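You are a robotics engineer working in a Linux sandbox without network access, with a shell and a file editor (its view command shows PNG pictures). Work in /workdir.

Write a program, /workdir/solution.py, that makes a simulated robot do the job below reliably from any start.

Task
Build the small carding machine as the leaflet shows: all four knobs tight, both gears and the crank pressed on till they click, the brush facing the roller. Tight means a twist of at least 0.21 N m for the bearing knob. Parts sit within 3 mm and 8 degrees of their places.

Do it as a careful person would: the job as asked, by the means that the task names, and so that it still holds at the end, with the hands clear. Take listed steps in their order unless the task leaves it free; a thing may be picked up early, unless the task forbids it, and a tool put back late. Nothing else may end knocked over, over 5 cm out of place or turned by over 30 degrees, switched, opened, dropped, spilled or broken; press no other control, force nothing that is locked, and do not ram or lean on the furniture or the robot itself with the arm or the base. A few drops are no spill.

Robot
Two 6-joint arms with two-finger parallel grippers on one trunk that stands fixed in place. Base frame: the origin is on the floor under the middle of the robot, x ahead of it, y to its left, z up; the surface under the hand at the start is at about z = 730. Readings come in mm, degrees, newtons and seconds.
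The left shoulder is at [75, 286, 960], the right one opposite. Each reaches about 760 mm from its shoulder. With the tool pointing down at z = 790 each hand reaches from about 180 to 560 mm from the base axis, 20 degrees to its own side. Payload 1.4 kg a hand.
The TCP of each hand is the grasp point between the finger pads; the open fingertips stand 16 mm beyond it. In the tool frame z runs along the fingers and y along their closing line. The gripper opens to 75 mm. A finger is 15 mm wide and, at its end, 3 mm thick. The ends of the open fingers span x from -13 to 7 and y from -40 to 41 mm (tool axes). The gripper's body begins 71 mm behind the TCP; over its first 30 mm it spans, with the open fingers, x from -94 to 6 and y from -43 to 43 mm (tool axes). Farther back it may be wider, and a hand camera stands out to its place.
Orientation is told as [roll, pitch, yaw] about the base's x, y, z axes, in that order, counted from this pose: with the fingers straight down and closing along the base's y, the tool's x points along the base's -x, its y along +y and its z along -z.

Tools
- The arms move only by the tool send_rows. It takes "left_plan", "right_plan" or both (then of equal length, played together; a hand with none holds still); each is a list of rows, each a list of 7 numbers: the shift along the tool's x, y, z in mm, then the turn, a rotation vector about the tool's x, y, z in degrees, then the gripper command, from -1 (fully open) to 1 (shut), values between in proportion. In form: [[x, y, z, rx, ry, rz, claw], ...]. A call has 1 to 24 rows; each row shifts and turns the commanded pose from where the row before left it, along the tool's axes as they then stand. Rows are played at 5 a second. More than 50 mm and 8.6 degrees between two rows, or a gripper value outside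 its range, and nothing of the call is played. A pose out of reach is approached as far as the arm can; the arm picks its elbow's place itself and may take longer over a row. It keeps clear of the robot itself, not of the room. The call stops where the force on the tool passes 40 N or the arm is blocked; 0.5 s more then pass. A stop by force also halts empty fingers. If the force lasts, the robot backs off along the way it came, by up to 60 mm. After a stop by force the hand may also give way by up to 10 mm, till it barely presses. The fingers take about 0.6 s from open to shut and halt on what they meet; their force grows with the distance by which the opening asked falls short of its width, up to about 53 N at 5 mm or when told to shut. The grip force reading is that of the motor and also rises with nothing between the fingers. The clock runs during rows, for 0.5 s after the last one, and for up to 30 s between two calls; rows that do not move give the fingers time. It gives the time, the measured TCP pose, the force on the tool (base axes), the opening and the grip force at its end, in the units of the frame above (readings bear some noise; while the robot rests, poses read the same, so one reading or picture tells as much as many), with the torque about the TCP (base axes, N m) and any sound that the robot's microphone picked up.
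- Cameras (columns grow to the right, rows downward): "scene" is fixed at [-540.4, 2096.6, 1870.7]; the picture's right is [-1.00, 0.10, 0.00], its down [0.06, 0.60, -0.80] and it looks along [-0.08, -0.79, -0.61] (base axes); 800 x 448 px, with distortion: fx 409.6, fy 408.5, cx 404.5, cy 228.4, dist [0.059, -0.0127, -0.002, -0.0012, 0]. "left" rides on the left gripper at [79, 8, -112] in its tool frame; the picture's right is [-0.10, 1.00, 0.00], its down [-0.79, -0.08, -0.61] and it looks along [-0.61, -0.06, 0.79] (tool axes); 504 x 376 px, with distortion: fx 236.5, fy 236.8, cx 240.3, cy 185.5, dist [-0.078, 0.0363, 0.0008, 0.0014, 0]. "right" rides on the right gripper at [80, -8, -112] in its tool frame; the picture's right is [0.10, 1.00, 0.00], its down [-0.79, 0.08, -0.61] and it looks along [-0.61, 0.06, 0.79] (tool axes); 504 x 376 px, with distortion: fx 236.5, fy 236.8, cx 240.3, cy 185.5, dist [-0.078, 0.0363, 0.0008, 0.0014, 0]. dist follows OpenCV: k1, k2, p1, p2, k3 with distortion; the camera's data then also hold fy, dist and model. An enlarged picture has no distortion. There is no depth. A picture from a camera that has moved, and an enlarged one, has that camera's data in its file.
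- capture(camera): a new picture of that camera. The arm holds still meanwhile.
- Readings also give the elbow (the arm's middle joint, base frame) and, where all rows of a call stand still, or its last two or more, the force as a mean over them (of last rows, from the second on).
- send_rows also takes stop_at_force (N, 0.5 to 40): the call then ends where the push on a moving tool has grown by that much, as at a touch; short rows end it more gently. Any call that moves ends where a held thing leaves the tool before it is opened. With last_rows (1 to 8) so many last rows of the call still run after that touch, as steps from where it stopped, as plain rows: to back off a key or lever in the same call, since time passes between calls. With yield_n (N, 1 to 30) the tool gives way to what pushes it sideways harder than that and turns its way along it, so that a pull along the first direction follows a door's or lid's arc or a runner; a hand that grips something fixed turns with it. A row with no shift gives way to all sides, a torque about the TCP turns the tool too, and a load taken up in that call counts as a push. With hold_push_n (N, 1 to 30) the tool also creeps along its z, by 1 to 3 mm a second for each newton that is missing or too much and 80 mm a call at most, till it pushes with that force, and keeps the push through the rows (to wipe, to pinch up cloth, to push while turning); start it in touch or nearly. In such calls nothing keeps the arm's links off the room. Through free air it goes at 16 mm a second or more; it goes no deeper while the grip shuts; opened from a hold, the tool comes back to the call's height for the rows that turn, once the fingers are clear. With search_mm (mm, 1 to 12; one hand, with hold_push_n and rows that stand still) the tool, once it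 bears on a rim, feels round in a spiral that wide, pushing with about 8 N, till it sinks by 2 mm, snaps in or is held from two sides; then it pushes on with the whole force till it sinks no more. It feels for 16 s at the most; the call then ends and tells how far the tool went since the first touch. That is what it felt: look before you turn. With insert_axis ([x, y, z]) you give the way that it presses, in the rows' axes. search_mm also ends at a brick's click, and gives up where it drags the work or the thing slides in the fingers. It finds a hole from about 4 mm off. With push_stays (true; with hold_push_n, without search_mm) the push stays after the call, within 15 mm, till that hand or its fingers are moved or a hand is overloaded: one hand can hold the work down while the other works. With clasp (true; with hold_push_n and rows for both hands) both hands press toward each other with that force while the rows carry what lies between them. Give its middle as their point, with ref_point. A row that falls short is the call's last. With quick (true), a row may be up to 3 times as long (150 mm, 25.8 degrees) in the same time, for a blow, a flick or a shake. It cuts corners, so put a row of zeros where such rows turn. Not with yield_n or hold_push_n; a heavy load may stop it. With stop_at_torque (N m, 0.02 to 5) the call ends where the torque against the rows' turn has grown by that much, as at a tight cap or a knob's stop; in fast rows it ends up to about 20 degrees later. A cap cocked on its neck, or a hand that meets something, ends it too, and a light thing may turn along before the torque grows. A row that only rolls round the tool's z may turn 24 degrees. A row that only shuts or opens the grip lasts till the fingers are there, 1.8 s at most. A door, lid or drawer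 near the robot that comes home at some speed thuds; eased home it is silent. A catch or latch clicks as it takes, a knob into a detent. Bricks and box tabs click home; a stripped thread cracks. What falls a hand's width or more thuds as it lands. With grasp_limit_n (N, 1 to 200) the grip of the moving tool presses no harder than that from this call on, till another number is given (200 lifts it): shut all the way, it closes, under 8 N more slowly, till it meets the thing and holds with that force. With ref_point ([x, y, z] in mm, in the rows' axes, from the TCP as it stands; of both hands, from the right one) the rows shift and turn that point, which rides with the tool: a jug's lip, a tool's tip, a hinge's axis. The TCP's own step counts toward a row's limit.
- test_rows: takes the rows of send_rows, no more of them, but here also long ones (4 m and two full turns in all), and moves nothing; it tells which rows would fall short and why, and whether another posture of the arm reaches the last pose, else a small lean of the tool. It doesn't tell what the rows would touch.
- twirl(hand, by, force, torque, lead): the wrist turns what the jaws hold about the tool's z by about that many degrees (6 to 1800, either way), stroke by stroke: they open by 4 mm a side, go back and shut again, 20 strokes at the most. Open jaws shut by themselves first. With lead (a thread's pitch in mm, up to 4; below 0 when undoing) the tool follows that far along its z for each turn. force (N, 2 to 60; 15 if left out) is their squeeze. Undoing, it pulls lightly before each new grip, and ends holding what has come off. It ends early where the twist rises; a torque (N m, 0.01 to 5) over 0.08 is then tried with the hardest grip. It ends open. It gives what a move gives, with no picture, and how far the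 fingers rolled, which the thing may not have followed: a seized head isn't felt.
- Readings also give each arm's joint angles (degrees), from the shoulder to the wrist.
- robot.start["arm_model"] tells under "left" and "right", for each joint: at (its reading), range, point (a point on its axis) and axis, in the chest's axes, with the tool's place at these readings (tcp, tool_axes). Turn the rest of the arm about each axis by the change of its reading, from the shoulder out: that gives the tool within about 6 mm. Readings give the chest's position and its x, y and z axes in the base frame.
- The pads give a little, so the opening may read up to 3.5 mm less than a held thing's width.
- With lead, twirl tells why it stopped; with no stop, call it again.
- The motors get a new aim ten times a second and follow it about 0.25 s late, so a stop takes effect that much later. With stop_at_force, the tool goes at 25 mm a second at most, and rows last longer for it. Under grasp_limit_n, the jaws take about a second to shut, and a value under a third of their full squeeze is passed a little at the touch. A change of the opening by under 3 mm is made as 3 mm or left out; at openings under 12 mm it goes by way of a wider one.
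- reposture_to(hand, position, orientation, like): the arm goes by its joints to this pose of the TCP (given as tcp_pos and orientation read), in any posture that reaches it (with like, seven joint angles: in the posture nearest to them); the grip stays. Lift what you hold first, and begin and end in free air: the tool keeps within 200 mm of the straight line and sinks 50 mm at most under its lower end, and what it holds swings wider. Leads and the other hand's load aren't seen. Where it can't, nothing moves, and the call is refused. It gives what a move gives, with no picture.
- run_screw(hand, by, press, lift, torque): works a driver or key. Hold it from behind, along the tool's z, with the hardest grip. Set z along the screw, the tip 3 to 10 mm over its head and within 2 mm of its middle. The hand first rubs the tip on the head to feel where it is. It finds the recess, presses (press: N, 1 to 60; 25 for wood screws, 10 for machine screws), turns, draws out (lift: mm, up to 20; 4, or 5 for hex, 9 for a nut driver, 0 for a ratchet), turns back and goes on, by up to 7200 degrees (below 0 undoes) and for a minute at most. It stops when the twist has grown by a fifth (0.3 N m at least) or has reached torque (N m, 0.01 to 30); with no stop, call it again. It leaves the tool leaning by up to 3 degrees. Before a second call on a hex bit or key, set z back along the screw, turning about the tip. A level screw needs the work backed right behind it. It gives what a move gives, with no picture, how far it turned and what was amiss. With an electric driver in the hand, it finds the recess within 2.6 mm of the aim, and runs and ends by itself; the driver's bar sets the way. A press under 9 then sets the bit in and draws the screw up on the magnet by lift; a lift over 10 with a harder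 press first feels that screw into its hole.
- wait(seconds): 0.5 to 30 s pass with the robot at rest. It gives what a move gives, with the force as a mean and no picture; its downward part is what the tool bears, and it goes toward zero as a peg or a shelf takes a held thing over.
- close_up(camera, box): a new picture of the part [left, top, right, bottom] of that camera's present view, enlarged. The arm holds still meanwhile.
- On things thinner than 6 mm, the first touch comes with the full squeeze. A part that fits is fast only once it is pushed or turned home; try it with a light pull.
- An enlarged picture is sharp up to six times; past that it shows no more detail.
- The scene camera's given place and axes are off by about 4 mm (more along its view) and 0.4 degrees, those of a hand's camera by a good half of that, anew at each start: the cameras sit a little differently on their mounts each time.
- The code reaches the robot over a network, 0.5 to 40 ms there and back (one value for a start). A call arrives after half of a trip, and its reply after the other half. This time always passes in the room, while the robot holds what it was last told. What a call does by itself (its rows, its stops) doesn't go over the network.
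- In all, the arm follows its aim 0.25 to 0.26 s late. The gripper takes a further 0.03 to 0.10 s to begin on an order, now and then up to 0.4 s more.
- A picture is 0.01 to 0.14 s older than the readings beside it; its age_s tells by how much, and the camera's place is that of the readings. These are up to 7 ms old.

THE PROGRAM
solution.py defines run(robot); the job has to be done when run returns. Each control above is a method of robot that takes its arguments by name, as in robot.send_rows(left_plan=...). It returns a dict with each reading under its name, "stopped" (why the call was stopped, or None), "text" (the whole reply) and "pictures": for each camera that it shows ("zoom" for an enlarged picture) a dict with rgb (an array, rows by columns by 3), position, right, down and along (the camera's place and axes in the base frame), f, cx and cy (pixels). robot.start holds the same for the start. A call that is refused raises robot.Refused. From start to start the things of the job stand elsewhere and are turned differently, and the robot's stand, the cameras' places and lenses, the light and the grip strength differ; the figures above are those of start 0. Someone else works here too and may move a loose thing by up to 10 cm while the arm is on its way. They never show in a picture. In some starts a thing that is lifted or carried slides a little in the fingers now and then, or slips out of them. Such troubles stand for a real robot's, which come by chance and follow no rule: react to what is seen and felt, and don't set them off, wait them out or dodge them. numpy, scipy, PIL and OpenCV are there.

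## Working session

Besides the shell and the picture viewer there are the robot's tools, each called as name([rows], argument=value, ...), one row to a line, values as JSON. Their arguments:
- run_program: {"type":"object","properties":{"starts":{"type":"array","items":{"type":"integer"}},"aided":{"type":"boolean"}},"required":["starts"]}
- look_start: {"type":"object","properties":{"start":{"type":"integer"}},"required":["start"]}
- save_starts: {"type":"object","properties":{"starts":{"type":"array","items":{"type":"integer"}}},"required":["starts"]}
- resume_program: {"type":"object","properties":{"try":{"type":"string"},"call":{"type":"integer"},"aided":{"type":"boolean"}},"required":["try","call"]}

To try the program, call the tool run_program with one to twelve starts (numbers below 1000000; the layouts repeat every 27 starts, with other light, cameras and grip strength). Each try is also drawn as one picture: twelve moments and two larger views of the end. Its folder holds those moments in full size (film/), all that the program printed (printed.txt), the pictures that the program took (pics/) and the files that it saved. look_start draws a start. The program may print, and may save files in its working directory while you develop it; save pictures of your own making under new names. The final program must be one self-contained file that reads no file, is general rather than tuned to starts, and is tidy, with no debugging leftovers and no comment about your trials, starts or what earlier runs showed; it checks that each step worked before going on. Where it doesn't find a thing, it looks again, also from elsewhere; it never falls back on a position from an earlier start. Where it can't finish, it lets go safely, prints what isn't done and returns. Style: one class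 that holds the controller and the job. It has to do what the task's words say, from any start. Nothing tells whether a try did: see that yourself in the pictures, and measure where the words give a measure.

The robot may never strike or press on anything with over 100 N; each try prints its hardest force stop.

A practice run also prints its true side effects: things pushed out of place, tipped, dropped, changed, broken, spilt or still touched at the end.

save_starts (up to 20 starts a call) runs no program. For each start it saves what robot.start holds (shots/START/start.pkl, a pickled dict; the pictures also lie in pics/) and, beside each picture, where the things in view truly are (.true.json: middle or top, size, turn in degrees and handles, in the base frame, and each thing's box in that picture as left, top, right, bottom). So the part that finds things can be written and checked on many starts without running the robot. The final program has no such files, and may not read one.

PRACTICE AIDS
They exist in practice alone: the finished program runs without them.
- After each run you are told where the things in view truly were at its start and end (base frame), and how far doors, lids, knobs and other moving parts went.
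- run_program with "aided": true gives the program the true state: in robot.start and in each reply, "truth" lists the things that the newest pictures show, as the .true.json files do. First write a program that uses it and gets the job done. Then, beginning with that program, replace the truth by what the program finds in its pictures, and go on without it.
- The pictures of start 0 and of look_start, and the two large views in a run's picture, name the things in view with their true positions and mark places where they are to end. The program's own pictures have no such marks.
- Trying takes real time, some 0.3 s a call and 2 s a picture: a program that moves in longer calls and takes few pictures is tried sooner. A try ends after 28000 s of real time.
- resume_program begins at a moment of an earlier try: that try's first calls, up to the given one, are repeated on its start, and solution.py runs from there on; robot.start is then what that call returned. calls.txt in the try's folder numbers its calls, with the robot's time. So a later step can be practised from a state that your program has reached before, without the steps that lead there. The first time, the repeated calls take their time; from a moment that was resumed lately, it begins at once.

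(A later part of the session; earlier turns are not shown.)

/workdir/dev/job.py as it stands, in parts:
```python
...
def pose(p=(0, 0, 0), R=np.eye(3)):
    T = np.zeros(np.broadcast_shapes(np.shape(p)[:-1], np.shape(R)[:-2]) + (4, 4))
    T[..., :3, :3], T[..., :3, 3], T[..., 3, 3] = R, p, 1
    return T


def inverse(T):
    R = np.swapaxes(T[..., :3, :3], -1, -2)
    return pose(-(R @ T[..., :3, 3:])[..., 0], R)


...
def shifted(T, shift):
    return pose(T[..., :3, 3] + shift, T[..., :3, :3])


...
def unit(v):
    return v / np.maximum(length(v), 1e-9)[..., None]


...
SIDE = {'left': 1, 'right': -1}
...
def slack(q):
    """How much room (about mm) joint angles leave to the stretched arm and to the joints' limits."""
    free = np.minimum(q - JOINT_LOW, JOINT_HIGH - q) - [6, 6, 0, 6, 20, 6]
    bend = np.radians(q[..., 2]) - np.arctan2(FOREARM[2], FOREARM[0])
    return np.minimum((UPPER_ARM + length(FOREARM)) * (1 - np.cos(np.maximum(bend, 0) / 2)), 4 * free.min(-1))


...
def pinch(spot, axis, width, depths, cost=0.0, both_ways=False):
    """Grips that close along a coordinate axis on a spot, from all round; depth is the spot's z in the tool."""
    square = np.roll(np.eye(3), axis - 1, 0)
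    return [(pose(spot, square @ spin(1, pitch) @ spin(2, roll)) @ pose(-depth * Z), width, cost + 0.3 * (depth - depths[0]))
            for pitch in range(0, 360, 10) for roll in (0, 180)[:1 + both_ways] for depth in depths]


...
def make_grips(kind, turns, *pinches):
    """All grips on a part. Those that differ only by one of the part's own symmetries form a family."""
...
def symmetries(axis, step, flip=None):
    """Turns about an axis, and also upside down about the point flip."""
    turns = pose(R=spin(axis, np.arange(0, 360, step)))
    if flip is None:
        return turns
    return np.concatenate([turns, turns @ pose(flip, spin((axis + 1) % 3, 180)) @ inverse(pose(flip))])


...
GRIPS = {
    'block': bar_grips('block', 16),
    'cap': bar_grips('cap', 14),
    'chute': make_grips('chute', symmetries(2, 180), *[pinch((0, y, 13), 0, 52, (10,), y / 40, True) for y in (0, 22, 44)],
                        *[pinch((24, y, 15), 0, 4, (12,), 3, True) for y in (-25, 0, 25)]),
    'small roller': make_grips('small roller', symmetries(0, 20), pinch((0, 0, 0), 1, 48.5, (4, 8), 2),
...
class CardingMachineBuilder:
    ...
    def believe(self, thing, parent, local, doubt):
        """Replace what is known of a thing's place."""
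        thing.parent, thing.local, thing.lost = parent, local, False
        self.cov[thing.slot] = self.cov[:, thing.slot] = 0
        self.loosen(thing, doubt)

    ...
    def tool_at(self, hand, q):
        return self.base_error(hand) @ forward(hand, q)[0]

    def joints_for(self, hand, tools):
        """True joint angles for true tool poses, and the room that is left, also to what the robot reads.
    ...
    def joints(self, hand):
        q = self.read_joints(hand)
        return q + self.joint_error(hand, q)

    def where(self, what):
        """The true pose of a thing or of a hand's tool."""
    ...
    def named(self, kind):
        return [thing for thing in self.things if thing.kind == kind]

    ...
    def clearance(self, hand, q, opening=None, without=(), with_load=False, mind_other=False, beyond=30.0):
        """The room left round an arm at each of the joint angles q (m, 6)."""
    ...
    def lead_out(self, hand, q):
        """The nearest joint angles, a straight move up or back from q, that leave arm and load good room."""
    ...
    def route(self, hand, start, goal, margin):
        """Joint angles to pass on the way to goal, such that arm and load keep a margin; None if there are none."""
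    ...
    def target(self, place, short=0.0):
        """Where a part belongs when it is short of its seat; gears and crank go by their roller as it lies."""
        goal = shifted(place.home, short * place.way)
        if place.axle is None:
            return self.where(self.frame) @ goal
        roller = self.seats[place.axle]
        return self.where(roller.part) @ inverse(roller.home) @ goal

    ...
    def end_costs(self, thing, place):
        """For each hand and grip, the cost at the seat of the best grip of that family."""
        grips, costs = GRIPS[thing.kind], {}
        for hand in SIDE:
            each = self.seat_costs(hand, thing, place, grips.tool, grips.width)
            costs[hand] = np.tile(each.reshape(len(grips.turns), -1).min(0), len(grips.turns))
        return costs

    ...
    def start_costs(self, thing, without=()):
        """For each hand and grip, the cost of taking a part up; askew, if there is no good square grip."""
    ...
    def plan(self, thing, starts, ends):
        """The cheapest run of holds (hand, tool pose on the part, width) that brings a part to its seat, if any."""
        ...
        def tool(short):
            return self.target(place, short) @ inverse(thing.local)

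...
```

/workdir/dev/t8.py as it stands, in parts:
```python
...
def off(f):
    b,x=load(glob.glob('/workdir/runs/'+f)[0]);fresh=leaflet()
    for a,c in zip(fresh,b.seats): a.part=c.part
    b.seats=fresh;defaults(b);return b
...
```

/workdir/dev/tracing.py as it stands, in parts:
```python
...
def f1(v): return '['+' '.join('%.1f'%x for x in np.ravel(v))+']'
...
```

View /workdir/pics/sheet.png

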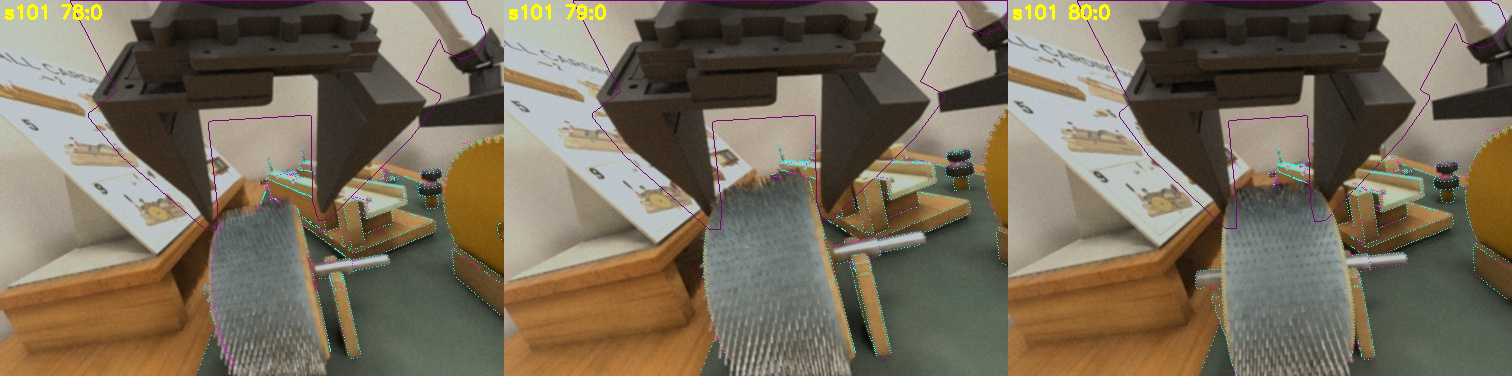

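```bash
cd /workdir; grep -h "drawn out" runs/05[7-9]_start*/log.txt runs/060_start*/log.txt | awk '{k=""; for(i=5;i<NF-1;i++)k=k" "$i; a[k]=a[k]" "$NF} END{for(k in a)print k":"a[k]}' | python3 -c "
import sys,numpy as np
for l in sys.stdin:
    k,v=l.split(':');v=np.array(v.split(),float);print(k,len(v),np.percentile(v,[0,25,50,75,90,100]).round(1))"
sed -n 252,334p runs/060_start94/log.txt | grep -v "CHECKPOINT\|real \|fingers" | sed -E 's/ cam (\[[^]]*\] ?)+//; s/  +\|/ |/g' | cut -c1-150
```

```text
 large roller 23 [ 2.1  5.   7.8 13.2 16.7 19.2]
 pick 18 [0.1 2.4 3.  4.2 4.9 6.1]
 small gear 18 [0.1 2.2 3.3 4.8 6.  6.6]
 knob 96 [-1.8  2.2  3.2  4.9  6.6  8.7]
 block 47 [0.2 3.2 4.4 5.9 7.1 9.5]
 chute 35 [1.  2.4 3.7 5.  6.1 6.5]
 washer 87 [-0.8  1.4  2.9  4.1  5.1  9.3]
 crank 18 [-0.9  0.7  1.9  3.4  5.2  6.1]
 large gear 20 [1.7 3.6 5.2 6.3 7.5 8.4]
 small roller 22 [ 2.   6.4  7.4  8.2  9.1 16.1]
 brush 39 [-0.1  2.4  3.7  5.   6.   9. ]
 cap 45 [-1.   3.   4.   5.2  6.7  8.3]
 293   429  offset short [-17.1 -17.7] entry 6 aside [311.8 300.0]
 293   429  offset short [-17.1 -17.7] entry 6 aside [311.8 300.0]
 293   429  plan large roller 9.1 left at[0.0 -31.2 -10.0] z[0.0 -0.0 -1.0]
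 293   429  > grasp large roller
 299   438   settle left 1 miss [-0.8 -1.1 -3.0]
 300   438   look#70 l| frame 0.75/49 | large roller 0.84/80 [0.1 0.7 0.4 -0.0 -0.1 0.4]
 303   441   settle left 3 miss [0.6 -0.1 0.2]
 304   441   look#71 l| frame 0.56/10 | large roller 0.76/111 [0.1 0.3 -0.0 -0.0 0.0 -0.1]
 307   443   settle left 3 miss [-0.2 0.5 0.6]
 309   446   drawn out large roller lag 2.4
 310   446   look#72 l| frame 0.67/14 | large roller 0.70/118 [-0.3 -0.0 0.5 -0.1 -0.2 0.3]
 310   446  plan large roller 1.3 left at[0.1 -30.2 -8.8] z[-0.0 0.0 -1.0]
 310   446  > engage large roller large roller
 311   451   TROUBLE there is no clear way for the left arm
 311   451  > recover
 311   451   > find_frame
 313   458    look#73 r| frame 0.93/340 | large roller 0.90/35 [0.0 -0.0 0.1 -0.0 -0.0 -0.0]
 315   460    look#74 r| frame 0.95/269 | large roller 0.75/24 [-0.0 -0.0 0.0 0.0 -0.0 0.0]
 315   460    frame at [-47.7 3.3 0.1 0.0 -0.2 8.7]
 315   460  offset short [-5.9 -7.7] entry 6 aside [311.4 299.9]
 316   460  look#75 l| frame 0.66/15 | large roller 0.71/120 [0.1 -0.1 -0.1 0.1 0.0 -0.0]
 316   460  plan large roller 4.7 left at[0.2 -22.8 21.8] z[-0.0 -0.9 -0.5]
 316   460  > engage large roller large roller
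 317   468   TROUBLE there is no clear way for the left arm
 317   468  > recover
 317   468   > find_frame
 319   477    look#76 r| frame 0.93/346 | large roller 0.91/37 [0.0 0.0 -0.1 -0.0 0.1 -0.0]
 321   480    look#77 r| frame 0.95/271 | large roller 0.70/24 [0.0 -0.0 -0.0 0.0 -0.0 0.0]
 321   480    frame at [-47.6 3.3 0.0 -0.0 -0.2 8.7]
 321   480  offset short [-5.6 -7.4] entry 6 aside [312.0 300.6]
 322   480  look#78 l| frame 0.68/14 | large roller 0.72/121 [-0.0 -0.1 0.0 -0.0 -0.0 -0.0]
 322   480  plan large roller 2.8 left at[0.3 -22.8 21.9] z[-0.0 -0.9 -0.5]
 322   480  > engage large roller large roller
 323   488   TROUBLE there is no clear way for the left arm
 323   488  > recover
 323   488   > find_frame
 325   496    look#79 r| frame 0.93/342 | large roller 0.86/29 [0.0 0.0 -0.0 -0.0 0.0 -0.0]
 327   499    look#80 r| frame 0.95/268 | large roller 0.76/21 [-0.0 -0.0 0.0 0.0 -0.0 0.0]
 327   499    frame at [-47.6 3.3 -0.0 -0.0 -0.2 8.7]
 327   499   > put_down large roller
 328   510    TROUBLE there is no clear way for the left arm
 328   510  > recover
 328   510   > find_frame
 330   516    look#81 r| frame 0.94/335 | large roller 0.85/36 [0.0 -0.0 0.0 -0.0 0.0 -0.0]
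 332   519    look#82 r| frame 0.95/270 | large roller 0.72/24 [0.0 -0.0 0.0 0.0 -0.0 0.0]
 332   519    frame at [-47.5 3.3 -0.1 -0.0 -0.2 8.7]
 332   519  offset short [-5.2 -6.7] entry 6 aside [312.3 301.1]
 333   519  look#83 l| frame 0.64/15 | large roller 0.74/126 [0.1 -0.1 0.1 0.1 -0.1 -0.0]
 333   519  plan large roller 6.9 left at[0.3 -22.8 22.0] z[-0.0 -0.9 -0.5]
 333   519  > engage large roller large roller
 341   541   look#84 lr| frame 0.76/217 | large roller 0.71/136 [0.6 -0.0 2.8 -0.1 -2.8 -0.2]
 343   543   settle left 2 miss [0.0 1.1 0.2 -0.0 1.3 -0.1]
 345   543   look#85 lr| frame 0.75/213 | large roller 0.70/138 [0.1 0.1 -0.3 0.1 0.2 0.1]
 346   545   settle left 1 miss [0.1 -0.2 2.0 0.1 -0.2 2.1]
 347   546   settle left 1 miss [0.3 -0.7 1.7 0.3 -0.8 1.8]
 353   546   look#86 rrlllr| frame 0.81/568 | large roller 0.75/329 [0.0 0.2 -0.1 -0.2 -0.1 -0.1]
 361   555   settle left 8 miss [0.0 -0.2 -0.8 0.0 -0.1 -1.2]
 363   561   stir 1.5 [0.7 0.6 -2.4 -0.3 -0.1 0.2] -> [-0.2 0.9 -2.2 -0.0 0.3 -0.1]
 366   562   look#87 lr| frame 0.79/249 | large roller 0.56/90 [0.2 -0.0 0.1 -0.0 -0.1 -0.1]
 366   562   offset short [0.4 0.1] entry 6 aside [0.9 0.8]
 367   564  > release large roller frame
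 369   566  > review large roller large roller
 371   566   look#88 lr| frame 0.55/398 | large roller 0.56/90 [0.0 0.0 0.0 0.0 0.0 0.0]
 371   566   trial ev 10.2 sup 0.55 par 0.79 at [-0.9 -0.9 -1.0 -0.0 0.2 -0.2]
 371   566   trial ev 10.9 sup 0.56 par 0.79 at [-0.2 -1.1 -0.6 -0.0 0.2 -0.2]
 371   566   offset short [-0.1 -0.5] entry 6 aside [0.9 0.6]
 371   566 > mount small roller
```

```bash
cd /workdir; sed -n 603,708p runs/060_start81/log.txt | grep -v "CHECKPOINT\|real " | sed -E 's/ cam (\[[^]]*\] ?)+//; s/  +\|/ |/g' | cut -c1-170; cat dev/src/c_kit2.py
```

```text
 733  1022  offset short [-83.5] entry 17 aside [259.0]
 733  1022  offset short [-83.6] entry 17 aside [279.4]
 733  1022  offset short [-83.5] entry 17 aside [259.0]
 733  1022  offset short [-83.5] entry 17 aside [259.0]
 733  1022  plan washer 6.5 right at[-2.0 -11.3 11.6] z[0.1 0.8 -0.6]
 733  1022  > grasp washer
 734  1026   fingers right 32 -> 32.3
 737  1031   settle right 1 miss [2.3 1.1 -0.2]
 738  1031   look#155 r| frame 0.83/17 | washer 0.95/75 [0.0 0.1 0.1 0.9 0.4 -0.0]
 740  1034   settle right 2 miss [0.1 -1.0 -0.2]
 741  1034   look#156 r| frame 0.87/8 | washer 0.89/73 [0.0 0.2 0.0 -0.0 -0.4 -0.0]
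 745  1037   settle right 4 miss [-0.3 -0.7 -1.0]
 746  1038   fingers right 0 -> 19.2
 747  1040   drawn out washer lag 0.5
 748  1040   look#157 r| frame 0.94/44 | washer 0.91/42 [-0.5 -0.1 -0.3 0.2 -0.1 -0.2]
 748  1040  plan washer 2.8 right at[-2.1 -11.7 10.5] z[0.1 0.8 -0.6]
 748  1040  > engage washer far right washer
 750  1043   TROUBLE stopped in row 5 (right hand): the held thing left the tool
 750  1043  > recover
 753  1049   fingers right 10 -> 9.9
 754  1052   > find_frame
 756  1055    look#158 l| frame 0.93/292 | washer 0.47/17 [-1.5 -0.8 0.2 -0.2 -0.5 0.1]
 758  1058    look#159 r| frame 0.94/330 | washer 0.00/0 [-0.0 -0.0 0.0 0.0 0.0 -0.0]
 758  1058    frame at [-27.7 14.8 0.1 -0.0 -0.2 4.1]
 758  1058   > inspect knob
 760  1068    look#160 r| frame 0.90/229 | knob 0.80/88 [-0.0 0.0 0.0 0.0 0.0 -0.2]
 762  1070    look#161 r| frame 0.88/65 | knob 0.81/95 [0.0 -0.0 -0.0 -0.0 0.0 0.0]
 762  1070    find knob True 0.82 [526.9 -204.0 756.2] up [0.0 -0.0 1.0]
 762  1070  offset short [-67.2] entry 17 aside [186.6]
 762  1070  offset short [-83.6] entry 17 aside [279.7]
 762  1070  offset short [-83.6] entry 17 aside [279.7]
 762  1070  offset short [-83.6] entry 17 aside [279.7]
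 762  1070  plan washer 8.4 right at[-5.7 -10.0 11.6] z[0.4 0.7 -0.6]
 762  1070  > grasp washer
 763  1076   fingers right 32 -> 32.0
 766  1083   settle right 1 miss [0.0 -1.8 0.3]
 767  1083   look#162 r| frame 0.84/73 | washer 0.84/69 [0.2 0.6 0.1 0.6 -0.3 0.0]
 768  1085   settle right 1 miss [0.4 -0.9 0.4]
 769  1085   look#163 r| frame 0.82/116 | washer 0.78/67 [0.1 -0.1 0.0 0.0 0.3 0.0]
 771  1087   settle right 2 miss [0.8 -0.3 -0.4]
 772  1088   fingers right 0 -> 19.2
 773  1090   drawn out washer lag 1.3
 774  1090   look#164 r| frame 0.87/130 | washer 0.91/42 [-0.2 -0.1 -0.2 0.4 0.9 -0.5]
 774  1090  plan washer 3.7 right at[-5.9 -10.3 10.3] z[0.4 0.7 -0.6]
 774  1090  > engage washer far right washer
 780  1098   look#165 lr| frame 0.83/86 | washer 0.99/48 [1.2 -0.0 0.3 0.2 6.7 -0.3]
 782  1101   settle right 2 miss [1.1 -1.1 2.1]
 784  1101   look#166 lr| frame 0.79/108 | washer 0.98/48 [0.1 -0.0 0.0 0.0 1.2 -0.0]
 792  1107   settle right 8 miss [-0.5 0.3 2.1]
 794  1113   stir 1.5 [1.0 -0.1 1.3 0.3 -1.0 -0.1] -> [0.7 0.1 2.0 -0.0 -0.3 0.1]
 796  1119   stir 3 [2.0 0.5 1.3 0.1 -0.8 0.1] -> [-1.4 0.9 -8.2 -0.4 0.8 0.1]
 799  1120   look#167 lr| frame 0.64/144 | washer 0.98/44 [-0.0 -0.0 -0.0 0.1 0.2 -0.1]
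 799  1120   offset short [6.5] entry 17 aside [1.0]
 801  1127  stir 1.2 [0.3 -0.2 5.8 -0.1 -0.5 -0.1] -> [0.8 -1.9 6.5 0.2 -0.8 0.2]
 801  1127  > release washer frame
 802  1128   fingers right 32 -> 32.3
 803  1130  > review washer far right washer
 805  1130   look#168 lr| frame 0.74/177 | washer 0.98/44 [0.0 0.0 0.0 0.0 0.0 0.0]
 805  1130   trial ev 17.1 sup 0.93 par 0.82 at [-0.6 1.6 -4.5 -0.5 0.6 -0.0]
 805  1130   trial ev 16.9 sup 0.93 par 0.82 at [0.4 -0.2 0.2 -0.2 0.0 0.0]
 805  1130   offset short [0.2] entry 17 aside [0.4]
 805  1130 > mount near right washer
 805  1130  > inspect washer
 808  1136   look#169 r| frame 0.84/28 | washer 0.27/45 [-0.0 -0.0 -0.0 -0.0 0.0 -0.0]
 810  1140   look#170 r| frame 0.76/77 | washer 0.06/28 [-0.0 -0.0 -0.0 -0.0 0.0 -0.0]
 810  1140   find washer True 0.79 [451.7 -219.8 741.3] up [0.0 -0.0 -1.0]
 810  1140  offset short [-91.3] entry 17 aside [146.4]
 810  1140  offset short [-91.3] entry 17 aside [146.4]
 810  1140  plan washer NONE
 810  1140  > relocate washer
 810  1140   > grasp washer
 812  1146    fingers right 32 -> 32.3
 814  1151    settle right 0 miss [-2.0 1.5 -0.6]
 815  1151    look#171 r| frame 0.00/0 | washer 0.84/58 [-0.1 -0.0 0.2 -1.3 0.0 0.1]
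 817  1153    settle right 2 miss [-0.0 -0.4 -0.5]
 818  1153    look#172 r| frame 0.00/0 | washer 0.77/59 [-0.1 0.1 0.0 0.4 0.1 0.0]
 819  1154    settle right 1 miss [-0.5 -0.1 -0.4]
 820  1155    fingers right 0 -> 20.5
 821  1156    drawn out washer lag 3.5
 822  1156    look#173 r| frame 0.00/0 | washer 0.89/40 [-0.1 0.2 -0.1 -0.0 -0.1 -0.0]
 822  1156   > put_down washer
 822  1156    TROUBLE there is no free spot for the washer
 822  1156  > recover
 825  1167   > find_frame
 827  1170    look#174 l| frame 0.92/294 | washer 0.00/0 [0.0 0.0 0.0 -0.0 0.0 -0.0]
 829  1172    look#175 l| frame 0.91/295 | washer 0.00/0 [0.0 0.0 0.0 -0.0 0.0 -0.0]
 829  1172    frame at [-27.7 14.6 0.1 -0.0 -0.2 4.1]
 829  1172   > inspect knob
 831  1181    look#176 l| frame 0.97/72 | washer 0.00/0 [-0.0 0.0 -0.0 0.0 -0.0 -0.0] | knob 0.84/88 [-0.0 0.0 -0.0 0.1 0.0 -1.9]
 833  1188    RESYNC left [-0.7 1.0 -8.7 0.3 0.6 0.1]
 834  1188    look#177 l| frame 0.72/85 | washer 0.00/0 [0.0 0.0 0.0 0.0 0.0 -0.0] | knob 0.83/94 [0.1 0.1 -0.0 0.1 -0.1 -0.9]
 834  1188    find knob True 0.85 [527.1 -204.2 755.7] up [0.0 -0.0 1.0]
 834  1188  offset short [163.3] entry 17 aside [365.4]
 835  1188  look#178 r| frame 0.92/47 | washer 0.92/41 [0.1 -0.0 0.0 0.1 1.0 -0.0] | knob 0.88/26 [0.1 0.0 0.0 -0.2 -0.1 -0.1]
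 835  1188  plan washer NONE
 835  1188  > put_down washer
 835  1188   TROUBLE there is no free spot for the washer

# ---------------------------------------------------------------- grips and seats

SPARE = 10  # by so much the fingers stand wider than the part before and after a grip
BACK_OFF = 32  # from so far behind the grip the hand comes in
HOVER = 12  # so far short of the first touch a part is lined up with its seat
KNOB_OPENING = 42  # the fingers swing back round a knob at this width
PITCH = 1.0
TWIST = 0.35  # N m at which a knob is left; it is tight from 0.21 on
FEEL = 2.5  # N with which a part feels for its seat
STRADDLE = 12  # the fingers' width when they press a part along an axle
HOLD_DOWN = 25  # N with which one hand holds the frame down while the other presses
PUSHES = (27, 33)  # N with which a part is pressed on, till it clicks
DRAG = 6  # N with which a hand starts to draw one end of the frame
HANDOVER = 8  # what passing a part from hand to hand costs when grips are compared
TOO_COSTLY = 60  # from this cost on, a part is rather laid down nearer first
LEANS = np.array([0, -8, 8, -16, 16, -24, 24])  # a distant part is taken askew, and rights itself between the fingers


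def pinch(spot, axis, width, depths, cost=0.0, both_ways=False):
    """Grips that close along a coordinate axis on a spot, from all round; depth is the spot's z in the tool."""
    square = np.roll(np.eye(3), axis - 1, 0)
    return [(pose(spot, square @ spin(1, pitch) @ spin(2, roll)) @ pose(-depth * Z), width, cost + 0.3 * (depth - depths[0]))
            for pitch in range(0, 360, 10) for roll in (0, 180)[:1 + both_ways] for depth in depths]


def askew(tools, lean):
    """Tool poses leaned toward one finger, about the middle of the pads."""
    return tools @ pose(8 * Z, spin(0, lean)) @ pose(-8 * Z)


def make_grips(kind, turns, *pinches):
    """All grips on a part. Those that differ only by one of the part's own symmetries form a family."""
    model = MODELS[kind]
    tool, width, cost = map(np.array, zip(*itertools.chain(*pinches)))
    centres = carry(tool, hand_centres(width + 5))
    gap = distance(model, centres.reshape(-1, 3)).reshape(len(tool), -1) - HAND_SPHERES[:, 3]
    fits, count = np.flatnonzero(gap.min(1) > 1), len(turns)
    return SimpleNamespace(tool=(turns[:, None] @ tool[fits]).reshape(-1, 4, 4), width=np.tile(width[fits], count),
                           cost=np.tile(cost[fits], count), turns=turns)


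def symmetries(axis, step, flip=None):
    """Turns about an axis, and also upside down about the point flip."""
    turns = pose(R=spin(axis, np.arange(0, 360, step)))
    if flip is None:
        return turns
    return np.concatenate([turns, turns @ pose(flip, spin((axis + 1) % 3, 180)) @ inverse(pose(flip))])


def bar_grips(kind, height):
    places = [(0, 0, 18), (25, 0, 18), (55, 0, 18), (80, 0, 18), (0, 2, height), (65, 2, height), (88, 2, height)]
    return make_grips(kind, symmetries(2, 180), *[pinch((0, y, 0), axis, width, (11.5, 15), (y / 45) ** 2, True)
                                                  for y, axis, width in places])


GRIPS = {
    'block': bar_grips('block', 16),
    'cap': bar_grips('cap', 14),
    'chute': make_grips('chute', symmetries(2, 180), *[pinch((0, y, 13), 0, 52, (10,), y / 40, True) for y in (0, 22, 44)],
                        *[pinch((24, y, 15), 0, 4, (12,), 3, True) for y in (-25, 0, 25)]),
    'small roller': make_grips('small roller', symmetries(0, 20), pinch((0, 0, 0), 1, 48.5, (4, 8), 2),
                               *[pinch((0, 0, r), 0, 60, (8,), 0, True) for r in (13.5, 16)]),
    'large roller': make_grips('large roller', symmetries(0, 20), *[pinch((0, 0, r), 0, 54, (8,), 0, True) for r in (24, 36)]),
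    'washer': make_grips('washer', symmetries(2, 20, 2 * Z), pinch((0, 0, 2), 1, 21.8, (11, 13, 15))),
    'knob': make_grips('knob', symmetries(2, 15), pinch((0, 0, 27), 1, 28, (8, 12)), pinch((0, 0, 9), 1, 14.6, (10,), 4),
                       pinch((0, 0, 16.5), 2, 33, (10,), 5)[:1], pinch((0, 0, 16.5), 2, 33, (14,), 6)[:1]),
    'large gear': make_grips('large gear', symmetries(0, 20, 0 * Z), pinch((0, 0, 36), 0, 10, (8,)), pinch((0, 0, 48), 0, 10, (8,), 1)),
    'small gear': make_grips('small gear', symmetries(0, 20, 0 * Z), pinch((0, 0, 0), 1, 43, (10, 13)), pinch((0, 0, 15), 0, 10, (10,))),
    'crank': make_grips('crank', symmetries(0, 360), pinch((0, 0, 0), 1, 23, (11, 13), 0, True), pinch((-1, 0, 32), 1, 13.4, (10,), 0, True),
                        pinch((-1, 0, 32), 0, 7.5, (8,), 1, True), *[pinch((x, 0, 55.5), axis, 16.4, (10,), 2, True) for x in (-20, -30) for axis in (1, 2)]),
    'pick': make_grips('pick', symmetries(2, 15), pinch((0, 0, 36), 1, 14.2, (6, 11)), pinch((0, 0, 16), 1, 14.2, (6, 11), 1)),
    'brush': make_grips('brush', symmetries(2, 360), *[pinch((0, 0, z), 0, 48, (8, 12), 0, True) for z in (14, 38)],
                        *[pinch((x, 0, 42), 1, 15.7, (10,), 2, True) for x in (-14, 0, 14)],
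                        *[pinch((0, 0, -14), axis, 10.6, (10,), 9, True) for axis in (0, 1)]),
}


# The frame is drawn along the board by its near studs.
NEAR_STUDS = np.array([[-40, 108, 0], [-40, -108, 0.0]])
STUD_GRIPS = np.array([turn @ tool for turn in symmetries(2, 20) for z in (88, 108) for tool, _, _ in pinch((0, 0, z), 1, 6, (12,))])


def seat(name, kind, place, entry, spots, way=Z, turn=np.eye(3), rest=0, axle=None, hover=HOVER):
    """A part's place on the frame. Its spots meet the frame when it is still entry short of there, along way."""
    return SimpleNamespace(name=name, kind=kind, home=pose(place, turn), entry=entry, way=way, rest=rest, axle=axle,
                           hover=hover, spots=np.array(spots, float), part=None)


def leaflet():
    """The seats in the order in which they are filled."""
    rails = {'far': 40, 'near': -40}
    studs = {f'{rail} {end}': (x, y) for end, y in (('left', 108), ('right', -108)) for rail, x in rails.items()}
    return [
        seat('feed chute', 'chute', (0, 122.5, 48), 9, [(0, -27.5, 0), (0, 27.5, 0)]),
        *[seat(f'{rail} block', 'block', (x, 0, 74), 47, [(0, -108, -8), (0, 108, -8)]) for rail, x in rails.items()],
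        seat('large roller', 'large roller', (0, -40.5, 82), 6, [(-40, 0, -5), (40, 0, -5)], hover=54),
        seat('small roller', 'small roller', (0, 40.5, 82), 6, [(-40, 0, -5), (40, 0, -5)], hover=26),
        *[seat(f'{rail} cap', 'cap', (x, 0, 89), 31, [(0, -108, -7), (0, 108, -7)]) for rail, x in rails.items()],
        *[seat(f'{stud} washer', 'washer', (*at, 96), 17, [(0, 0, 0)]) for stud, at in studs.items()],
        *[seat(f'{stud} knob', 'knob', (*at, 100), 13, [(0, 0, 0)], rest=6) for stud, at in sorted(studs.items())],
        seat('large gear', 'large gear', (-59, 40.5, 82), 10.5, [(5, 0, 0)], -X, rest=3.5, axle=4),
        seat('small gear', 'small gear', (-59, -40.5, 82), 24, [(5, 0, 0)], -X, rest=13, axle=3),
        seat('crank', 'crank', (-71, -40.5, 82), 13, [(6, 0, 0)], -X, spin(0, 180), rest=3.5, axle=3),
        seat('pick', 'pick', (42, 172, 74), 50, [(0, 0, -50)]),
        seat('brush', 'brush', (0, -130, 62), 26, [(0, 0, -26)]),
    ]
```

```bash
cd /workdir; sed -n 75,204p dev/src/a_geometry.py; cat dev/t8.py | head -50
```

```text
    return np.sqrt((np.asarray(v) ** 2).sum(-1))


def unit(v):
    return v / np.maximum(length(v), 1e-9)[..., None]


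def grid(*values):
    return [g.ravel() for g in np.meshgrid(*values, indexing='ij')]


def twists(origin, axes=np.eye(3)):
    """Columns: motion at the base origin for unit shifts along, then unit turns about, the axes."""
    turns = np.radians(axes.T)
    return np.block([[axes, np.cross(origin, turns).T], [np.zeros((3, 3)), turns.T]])


# ---------------------------------------------------------------- arms

SIDE = {'left': 1, 'right': -1}
OTHER = {'left': 'right', 'right': 'left'}
JOINT_LOW = np.array([-148, -88, 2, -88, 2, -118.0])
JOINT_HIGH = np.array([173, 118, 175, 88, 178, 118.0])
SHOULDER = np.array([60, 300, 960.0])
SHOULDER_OUT, UPPER_ARM, FOREARM, WRIST = 20, 264, np.array([245, 0, 60.0]), 74
WRIST_TO_TCP = np.array([44, 0, 166.3])
FULL_OPENING = 75
STIFFNESS = np.radians([80, 80, 80, 10, 10, 10])  # N m for each degree that a joint is held off its aim


def forward(hand, q):
    """Tool poses for joint angles (..., 6), with a point on each joint's axis and those axes."""
    side, q = SIDE[hand], np.moveaxis(np.asarray(q, float), -1, 0)
    swing = spin(2, -side * q[0])
    upper = swing @ spin(1, q[1])
    fore = upper @ spin(1, q[2] - 90)
    pitch = fore @ spin(1, q[3])
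    yaw = pitch @ spin(2, side * (q[4] - 90))
    R = yaw @ spin(0, -side * q[5]) @ spin(1, 90)
    base = SHOULDER * [1, side, 1] + 0 * swing[..., 0]
    shoulder = base + SHOULDER_OUT * swing[..., 0]
    elbow = shoulder + UPPER_ARM * upper[..., 2]
    wrist = elbow + fore @ FOREARM
    centre = wrist + WRIST * pitch[..., 0]
    points = np.stack([base, shoulder, elbow, wrist, centre, centre], -2)
    across = swing[..., 1]
    axes = np.stack([-side * swing[..., 2], across, across, across, side * pitch[..., 2], -side * yaw[..., 0]], -2)
    return pose(centre + R @ WRIST_TO_TCP, R), points, axes


def backward(hand, T):
    """Joint angles for tool poses, and how much room (about mm) is left to the limits of the arm."""
    side, R = SIDE[hand], T[..., :3, :3]
    centre = T[..., :3, 3] - R @ WRIST_TO_TCP - SHOULDER * [1, side, 1]
    swing = np.degrees(np.arctan2(centre[..., 1], centre[..., 0]))
    M = spin(2, -swing) @ R @ spin(1, -90)
    pitch = np.arctan2(-M[..., 2, 0], M[..., 0, 0])
    yaw = np.degrees(np.arcsin(np.clip(M[..., 1, 0], -1, 1)))
    roll = np.degrees(np.arctan2(-M[..., 1, 2], M[..., 1, 1]))
    out = length(centre[..., :2]) - SHOULDER_OUT - WRIST * np.cos(pitch)
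    up = centre[..., 2] + WRIST * np.sin(pitch)
    span, a, b = np.hypot(out, up), UPPER_ARM, length(FOREARM)
    lean = np.degrees(np.arctan2(out, up) - np.arccos(np.clip((a * a + span ** 2 - b * b) / (2 * a * span), -1, 1)))
    bend = np.degrees(np.arccos(np.clip((span ** 2 - a * a - b * b) / (2 * a * b), -1, 1))
                      + np.arctan2(FOREARM[2], FOREARM[0]))
    q = np.stack([-side * swing, lean, bend, np.degrees(pitch) - lean - bend + 90, 90 + side * yaw, -side * roll], -1)
    return q, np.minimum(a + b - span, slack(q))


def slack(q):
    """How much room (about mm) joint angles leave to the stretched arm and to the joints' limits."""
    free = np.minimum(q - JOINT_LOW, JOINT_HIGH - q) - [6, 6, 0, 6, 20, 6]
    bend = np.radians(q[..., 2]) - np.arctan2(FOREARM[2], FOREARM[0])
    return np.minimum((UPPER_ARM + length(FOREARM)) * (1 - np.cos(np.maximum(bend, 0) / 2)), 4 * free.min(-1))


def strain(room):
    """The cost of working with little room: an arm that is nearly stretched follows its aim badly."""
    return 25 / room + (19 / room) ** 4


def weight_torques(hand, q):
    """Rough torque (N m) of the arm's own weight about each joint."""
    tool, points, axes = forward(hand, q)
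    links = (points[..., 1:5, :] + points[..., 2:6, :]) / 2
    centres = np.concatenate([links, carry(tool, [[-35, 0, -90]])], -2)
    newtons = np.array([14, 10, 4.5, 4, 7.0])
    beyond = np.arange(5) >= np.arange(6)[:, None] - 1
    arms = ((centres[..., None, :, :] - points[..., None, :]) * (newtons * beyond)[..., None]).sum(-2)
    return (np.cross(arms, -Z) * axes).sum(-1) / 1000


def hand_outline(opening):
    """Convex pieces of a hand in its tool frame, as corner points."""
    finger = np.array([[7.5, 0, 17], [7.5, 4, 17], [-7.5, 0, 17], [-7.5, 4, 17], [8, 0, -66], [8, 27, -66],
                       [8, 25, -48], [-58, 0, -41], [-58, 20, -41], [-58, 0, -66]]) + [0, opening / 2 - 0.5, 0]
    knuckle = np.array(list(itertools.product((-95, -50), (opening / 2 - 12, opening / 2 + 20), (-52, -66))))
    body = np.array(list(itertools.product((-95, 8), (-48, 48), (-62, -100))))
    return [finger, finger * [1, -1, 1], knuckle, knuckle * [1, -1, 1], body]


def hand_spheres():
    """Spheres (x, y, z, radius, finger side) that fill a shut hand in its tool frame."""
    rows = [(14, 1.8, (-5, 0, 5)), (7, 2.4, (-10, -3, 4.5)), (-1, 3.2, (-17, -7, 4)), (-10, 4.2, (-24, -15, -6, 3)),
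            (-22, 6.5, (-33, -21, -10, 1)), (-36, 9.5, (-43, -28, -14, -2)), (-52, 12.5, (-50, -35, -20, -5))]
    spheres = [(x, side * r, z, r, side) for z, r, xs in rows for x in xs for side in (1, -1)]
    spheres += [(x, side * 6, -63, 13, side) for x in (-82, -66) for side in (1, -1)]
    spheres += [(x, y, -78, 16, 0) for x in (-79, -55, -31, -8) for y in (-29, 0, 29)]
    spheres += [(-44, 0, z, 32, 0) for z in (-110, -140, -170, -195)] + [(-81, 0, -102, 19, 0)]
    spheres += [(x, 0, -125, 12, 0) for x in (0, 20, 40, 60)] + [(89, y, -122, 17, 0) for y in (-8, 8)]
    return np.array(spheres, float)


HAND_SPHERES = hand_spheres()


def hand_centres(opening):
    return HAND_SPHERES[:, :3] + np.multiply.outer(opening, HAND_SPHERES[:, 4:] * Y / 2)


def arm_spheres(hand, q):
    """Centres and radii of spheres round the links, from the wrist back to the shoulder."""
    _, points, axes = forward(hand, q)
    shoulder, elbow, wrist, centre = (points[..., k, :] for k in (1, 2, 3, 4))
    centres = [centre + 72 * SIDE[hand] * axes[..., 4, :]] + [wrist + s * (centre - wrist) for s in (0, 0.6)]
    centres += [wrist + s * (elbow - wrist) for s in (0.25, 0.5, 0.75, 1)]
    centres += [elbow + s * (shoulder - elbow) for s in (0.25, 0.5, 0.75)]
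    return np.stack(centres, -2), np.array([44, 44, 44, 42, 45, 50, 55, 50, 50, 50.0])


from tracing import *
import glob
def off(f):
    b,x=load(glob.glob('/workdir/runs/'+f)[0]);fresh=leaflet()
    for a,c in zip(fresh,b.seats): a.part=c.part
    b.seats=fresh;defaults(b);return b
if __name__=='__main__':
  b=off('044*/cp_crank.pkl')
  for k in (17,18,19):
    place=b.seats[k];thing=b.named(place.kind)[0]
    ends=b.end_costs(thing,place);st=b.start_costs(thing);g=GRIPS[place.kind]
    for h in SIDE: print(place.name,h,np.isfinite(ends[h]).sum(),ends[h].min().round(1),np.isfinite(st[h]).sum())
    for i in range(3):
        r=b.plan(thing,st,ends);print('%.1f'%r[0].cost,*['%s w%.0f at%s z%s'%(h.hand,h.width,f1(h.tool[:3,3]),f1(h.tool[:3,2])) for h in r])
```

```bash
cd /workdir; cat dev/src/i_udrag.py; grep -l "left the tool\|has left the fingers" runs/05[6-9]_start*/log.txt runs/060_start*/log.txt | while read f; do echo $f $(grep -B12 "left the tool\|has left the fingers" $f | grep "> engage\|> put_down\|> grasp\|> hand_over" | awk '{print $4,$5,$6}' | tr '\n' ';'); done
```

```text
    # ------------------------------------------------------------ moving the frame

    def station(self, place):
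        """Where the frame should stand for a seat to be in reach; None if it may stay.

        For the parts that lie across the far rail, a distant frame comes as near as the holders let it, with its
        left end first. For the rest it goes back to within three centimetres of where it stood.
        """
        bench = self.where(self.bench)
        ahead = (bench @ FRAME_HOME)[0, 3]
        if place.kind == 'washer':
            return bench @ shifted(FRAME_HOME, -np.interp(ahead, (535, 585), (0, 28)) * X) if ahead > 560 else None
        if max(ahead, self.where(self.frame)[0, 3]) < 510 or any(other.part for other in self.seats if other.kind == 'washer'):
            return None
        nearer, turn = (np.interp(ahead, (550, 585, 635, 685), values) for values in ((18, 55, 58, 48), (8, 14, 24, 36)))
        return bench @ nudged(FRAME_HOME, [-nearer, 0, 0, 0, 0, turn])

    def stage(self, place):
        """Bring the frame to its station for a seat, one end at a time, with the loose parts out of its way."""
        goal = self.station(place)
        if goal is None:
            return
        end = None
        for tolerance in (14, 8, 8, 8, 10, 12, 14):
            start = self.where(self.frame)
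            misses = (carry(goal, NEAR_STUDS) - carry(start, NEAR_STUDS)) @ goal[:3, 0]
            ways = misses + 0.13 * misses[::-1]
            if np.abs(ways).max() < tolerance:
                return
            sweep = [(self.frame.model, nudged(start, share * difference(start, goal))) for share in (0.35, 0.7, 1.05)]
            for arm in self.arms.values():
                if arm.load:
                    self.put_down(arm.load, keep_off=sweep)
            self.vacate(sweep)
            end = min((abs(way) < tolerance, k == end, abs(way), k) for k, way in enumerate(ways))[-1]
            self.drag(NEAR_STUDS[end], ways[end] * unit(goal[:3, 0] + start[:3, 0]))
            self.find_frame()
        raise Trouble('the frame does not move as it is drawn')

    def stud_grip(self, stud, way):
        """The hand, and its tool pose on the frame, with which a stud is best drawn along way."""
        grips, options = pose(stud) @ STUD_GRIPS, []
        tools, widths = self.where(self.frame) @ grips, np.full(len(grips), 6.0)
        for hand in SIDE:
            costs = np.maximum(self.hold_costs(hand, tools, widths, 0 * Z, ()),
                               self.hold_costs(hand, shifted(tools, way), widths, -way, self.with_riders(self.frame)))
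            for k in np.flatnonzero(np.isfinite(costs)):
                q = self.joints_for(hand, shifted(tools[k], way))[0]
                effort = self.effort(hand, DRAG * unit(way), tools[k, :3, 3] + way, q)
                if slack(self.as_read(hand, q) + 1.5 * effort) > 10:
                    options.append((costs[k] + np.abs(effort).max() / 2 + grips[k, 2, 3] / 8, hand, grips[k]))
        if not options:
            raise Trouble('there is no hold on the frame')
        return min(options, key=lambda option: option[0])[1:]

    def haul(self, hand, way):
        """Draw what the hand grips along way, with as much force as that turns out to need."""
        start = self.where(hand)
        goal, force = shifted(start, way), DRAG * unit(way)
        line = shifted(start, np.outer(np.linspace(0, 1, int(length(way) / 5) + 3), way))
        rise = np.minimum(np.arange(1, len(line) + 1) / 3, 1)
        for _ in range(4):
            effort = self.effort(hand, force, goal[:3, 3], self.joints_for(hand, goal)[0])
            moving = self.trace(hand, line, np.outer(rise, effort))
            left = (goal - self.where(hand))[:3, 3] * [1, 1, 0]
            if not moving or left @ unit(way) < 4:
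                return
            force, line, rise = force + 0.25 * left * min(1, 12 / length(left)), np.array([goal] * 2), np.ones(2)

    def drag(self, stud, way):
        """Take the frame by a stud and draw that end of it along way."""
        frame = self.frame
        hand, grip = self.stud_grip(stud, way)
        self.ready(hand, 6 + SPARE)
        self.travel(hand, self.joints_for(hand, self.where(frame) @ grip @ pose(-BACK_OFF * Z))[0])
        for back in (BACK_OFF, 0):
            self.absorb([self.snap(hand, (self.where(frame) @ grip)[:3, 3] + 70 * CUBE)])
            self.settle(hand, self.where(frame) @ grip @ pose(-back * Z), [12 * Z], 1.5 + back / 10)
        self.fingers(hand, 0)
        start = self.where(hand)
        if self.holds(hand, 6):
            with contextlib.suppress(Trouble):
                self.haul(hand, way)
            self.ease(hand, self.where(hand))
        pivot = carry(self.where(frame), [stud * [0, -0.7, 0]])[0]
        before, after = (unit((T[:3, 3] - pivot) * [1, 1, 0]) for T in (start, self.where(hand)))
        turned = pose(pivot, spin(2, np.degrees(np.arcsin(np.cross(before, after)[2])))) @ pose(-pivot) @ self.where(frame)
        self.believe(frame, self.bench, inverse(self.where(self.bench)) @ turned, [5, 4, 0, 0, 0, 3])
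        self.fingers(hand, 6 + SPARE)
        self.back_off(hand)

runs/056_start38/log.txt grasp crank ;hand_over crank ;
runs/059_start70/log.txt grasp block ;engage block far;
runs/060_start105/log.txt grasp knob ;engage knob far;grasp knob ;engage knob near;
runs/060_start81/log.txt grasp cap ;hand_over cap ;grasp washer ;engage washer far;
```

```bash
cd /workdir/dev; export PYTHONPATH=/workdir/dev:$PYTHONPATH; cat ed.py; cat > /tmp/w1.py <<'EOF'
from t8 import *
import job
b=off('060_start81/cp_near_right_washer.pkl')
place=b.seats[10]
thing=[t for t in b.named('washer') if not any(t is o.part for o in b.seats)][0]
b.believe(thing,b.bench,inverse(b.where(b.bench))@pose([451.7,-219.8,b.where(b.bench)[2,3]]),[.1]*6)
print(f1(b.where(thing)[:3,3]))
def show():
    g=GRIPS['washer'];ends=b.end_costs(thing,place);st=b.start_costs(thing)
    tilt=np.degrees(np.arccos(-g.tool[:,2,2].clip(-1,1))).round()
    for h in SIDE:
        print(h,'start',{int(t):round(st[h][tilt==t].min(),1) for t in np.unique(tilt) if t<91})
        print(h,'end',{int(t):round(ends[h][tilt==t].min(),1) for t in np.unique(tilt) if t<91})
    r=b.plan(thing,st,ends)
    if r: print('%.1f'%r[0].cost,*['%s w%.0f at%s z%s'%(h.hand,h.width,f1(h.tool[:3,3]),f1(h.tool[:3,2])) for h in r])
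show()
base=pinch((0,0,2),1,21.8,(11,13,15))
GRIPS['washer']=make_grips('washer',symmetries(2,20,2*Z),base,[(t@pose(x*X),w,c+3) for t,w,c in pinch((0,0,2),1,21.8,(15.5,)) for x in (-6,6)])
show()
EOF
python3 /tmp/w1.py
```

```text
def edit(f,*pairs):
    f='/workdir/dev/src/'+f;s=open(f).read()
    for a,b in pairs:
        assert s.count(a)==1,(s.count(a),a)
        s=s.replace(a,b)
    open(f,'w').write(s)
def method(f,name,text):
    """replace a method (or function) by text"""
    import re
    f='/workdir/dev/src/'+f;s=open(f).read()
    m=re.search(r'^( *)(@staticmethod\n *)?def '+name+r'\(',s,re.M);ind=m.group(1)
    e=re.search(r'^(?: {0,%d})(def |@|# -|class |[A-Z_]+ =)'%len(ind),s[m.end():],re.M)
    end=m.end()+e.start() if e else len(s)
    open(f,'w').write(s[:m.start()]+(text.strip('\n')+('\n\n' if ind else '\n\n\n') if text else '')+s[end:])
[451.7 -219.8 739.8]
left start {0: np.float64(inf), 10: np.float64(inf), 20: np.float64(inf), 30: np.float64(inf), 40: np.float64(inf), 50: np.float64(inf), 60: np.float64(inf), 70: np.float64(inf), 80: np.float64(inf), 90: np.float64(inf)}
left end {0: np.float64(inf), 10: np.float64(inf), 20: np.float64(inf), 30: np.float64(inf), 40: np.float64(inf), 50: np.float64(inf), 60: np.float64(inf), 70: np.float64(inf), 80: np.float64(inf), 90: np.float64(inf)}
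right start {0: np.float64(2.9), 10: np.float64(inf), 20: np.float64(inf), 30: np.float64(inf), 40: np.float64(inf), 50: np.float64(inf), 60: np.float64(inf), 70: np.float64(inf), 80: np.float64(inf), 90: np.float64(inf)}
right end {0: np.float64(inf), 10: np.float64(inf), 20: np.float64(inf), 30: np.float64(3.6), 40: np.float64(2.7), 50: np.float64(2.6), 60: np.float64(2.5), 70: np.float64(inf), 80: np.float64(inf), 90: np.float64(inf)}
left start {0: np.float64(inf), 10: np.float64(inf), 20: np.float64(inf), 30: np.float64(inf), 40: np.float64(20.0), 50: np.float64(3.8), 60: np.float64(10.0), 70: np.float64(10.0), 80: np.float64(10.3), 90: np.float64(inf)}
left end {0: np.float64(inf), 10: np.float64(inf), 20: np.float64(inf), 30: np.float64(inf), 40: np.float64(inf), 50: np.float64(6.4), 60: np.float64(3.9), 70: np.float64(4.0), 80: np.float64(4.2), 90: np.float64(inf)}
right start {0: np.float64(2.9), 10: np.float64(2.9), 20: np.float64(2.9), 30: np.float64(2.1), 40: np.float64(2.3), 50: np.float64(3.4), 60: np.float64(3.9), 70: np.float64(10.7), 80: np.float64(inf), 90: np.float64(inf)}
right end {0: np.float64(inf), 10: np.float64(inf), 20: np.float64(inf), 30: np.float64(2.9), 40: np.float64(1.8), 50: np.float64(1.7), 60: np.float64(1.9), 70: np.float64(3.8), 80: np.float64(4.5), 90: np.float64(inf)}
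7.1 right w22 at[-5.0 1.8 17.7] z[0.6 -0.2 -0.8]
```

```bash
cd /workdir/dev; export PYTHONPATH=/workdir/dev:$PYTHONPATH; cat > /tmp/w2.py <<'EOF'
from t8 import *
b=off('060_start94/cp_t1.pkl')
hand='left';thing=b.arms[hand].load;place=b.seats[3]
q=b.joints(hand)
goal=b.joints_for(hand,b.target(place,place.entry+place.hover)@inverse(thing.local))[0]
for name,k in (('start',q),('goal',goal)):
    e=b.lead_out(hand,k)
    print(name,f1(k),f1(b.tool_at(hand,k)[:3,3]),'gap',b.clearance(hand,k[None],with_load=True,mind_other=True).round(1),'->',f1(e),f1(b.tool_at(hand,e)[:3,3]),b.clearance(hand,e[None],with_load=True,mind_other=True).round(1),slack(e).round(1))
    T, steps = b.tool_at(hand, k), np.arange(0, 130, 8.0)
    ways = unit(np.array([Z, -T[:3, 2], Z - T[:3, 2], -X, Z - X, Z + Y, Z - Y]))
    lines, room = b.joints_for(hand, shifted(T, steps[:, None] * ways[:, None]))
    gap = b.clearance(hand, lines.reshape(-1, 6), with_load=True, mind_other=True, beyond=25).reshape(room.shape)
    for w,g,r in zip(ways,gap,room): print(f1(w),g[:10].round().astype(int),r[:10].round().astype(int))
print('right',f1(b.joints('right')),f1(b.where('right')[:3,3]))
for m in (22,11): print(b.route(hand,b.lead_out(hand,q),b.lead_out(hand,goal),m))
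EOF
python3 /tmp/w2.py
```

```text
start [4.6 69.3 40.4 73.0 89.8 -84.6] [567.6 305.1 799.9] gap [6.5] -> [4.6 69.1 39.1 74.5 89.8 -84.6] [567.6 305.1 807.9] [8.2] 12.6
[0.0 0.0 1.0] [ 6  8  8  8  8  8 12 17 23 25] [ 13  12  10   9   7   0 -10 -22 -46 -50]
[0.0 0.0 1.0] [ 6  8  8  8  8  9 13 18 23 25] [ 13  11  10   8   6  -3 -14 -29 -46 -50]
[0.0 0.0 1.0] [ 6  8  8  8  8  8 12 17 23 25] [ 13  11  10   8   7  -1 -12 -25 -46 -50]
[-1.0 -0.0 -0.0] [ 6  0 -3  1  3 -3  4  3 -3 -1] [13 20 28 36 43 51 59 67 74 82]
[-0.7 0.0 0.7] [ 6  2 -3 -2  0  5  1 -1  2 10] [13 17 22 26 30 34 39 43 46 50]
[0.0 0.7 0.7] [ 6  7  5  6  8  8  8 11 16 22] [ 13  12  12  11  10   9   8   4  -3 -10]
[0.0 -0.7 0.7] [ 6  8  8  7  7  7  5  6 10  5] [ 13  12  10   9   7   5  -4 -15 -38 -40]
goal [21.2 45.1 76.4 18.9 41.4 -40.4] [540.3 4.1 903.1] gap [10.6] -> [21.2 44.0 74.4 22.0 41.4 -40.4] [540.3 4.1 919.1] [24.8] 70.6
[0.0 0.0 1.0] [10 17 24 25 25 25 25 25 25 25] [73 71 68 66 63 60 58 55 52 48]
[-0.1 0.9 0.5] [10 13 17 21 25 25 25 25 25 25] [73 74 74 72 71 69 67 65 64 62]
[-0.1 0.5 0.9] [10 16 22 25 25 25 25 25 25 25] [73 72 72 71 70 69 68 66 65 63]
[-1.0 -0.0 -0.0] [10  8  8  8  8  8  8  8  8  8] [73 78 79 80 81 82 83 84 85 87]
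[-0.7 0.0 0.7] [10 13 19 25 25 25 25 25 25 25] [73 76 79 79 80 81 81 82 83 83]
[0.0 0.7 0.7] [10 14 19 25 25 25 25 25 25 25] [73 72 72 71 71 70 68 67 65 64]
[0.0 -0.7 0.7] [10 14 20 18 19 18 21 23 25 25] [73 70 67 64 61 57 54 50 47 43]
right [-5.2 -17.3 111.7 70.3 88.7 -5.3] [269.9 -317.6 1011.5]
None
None
```

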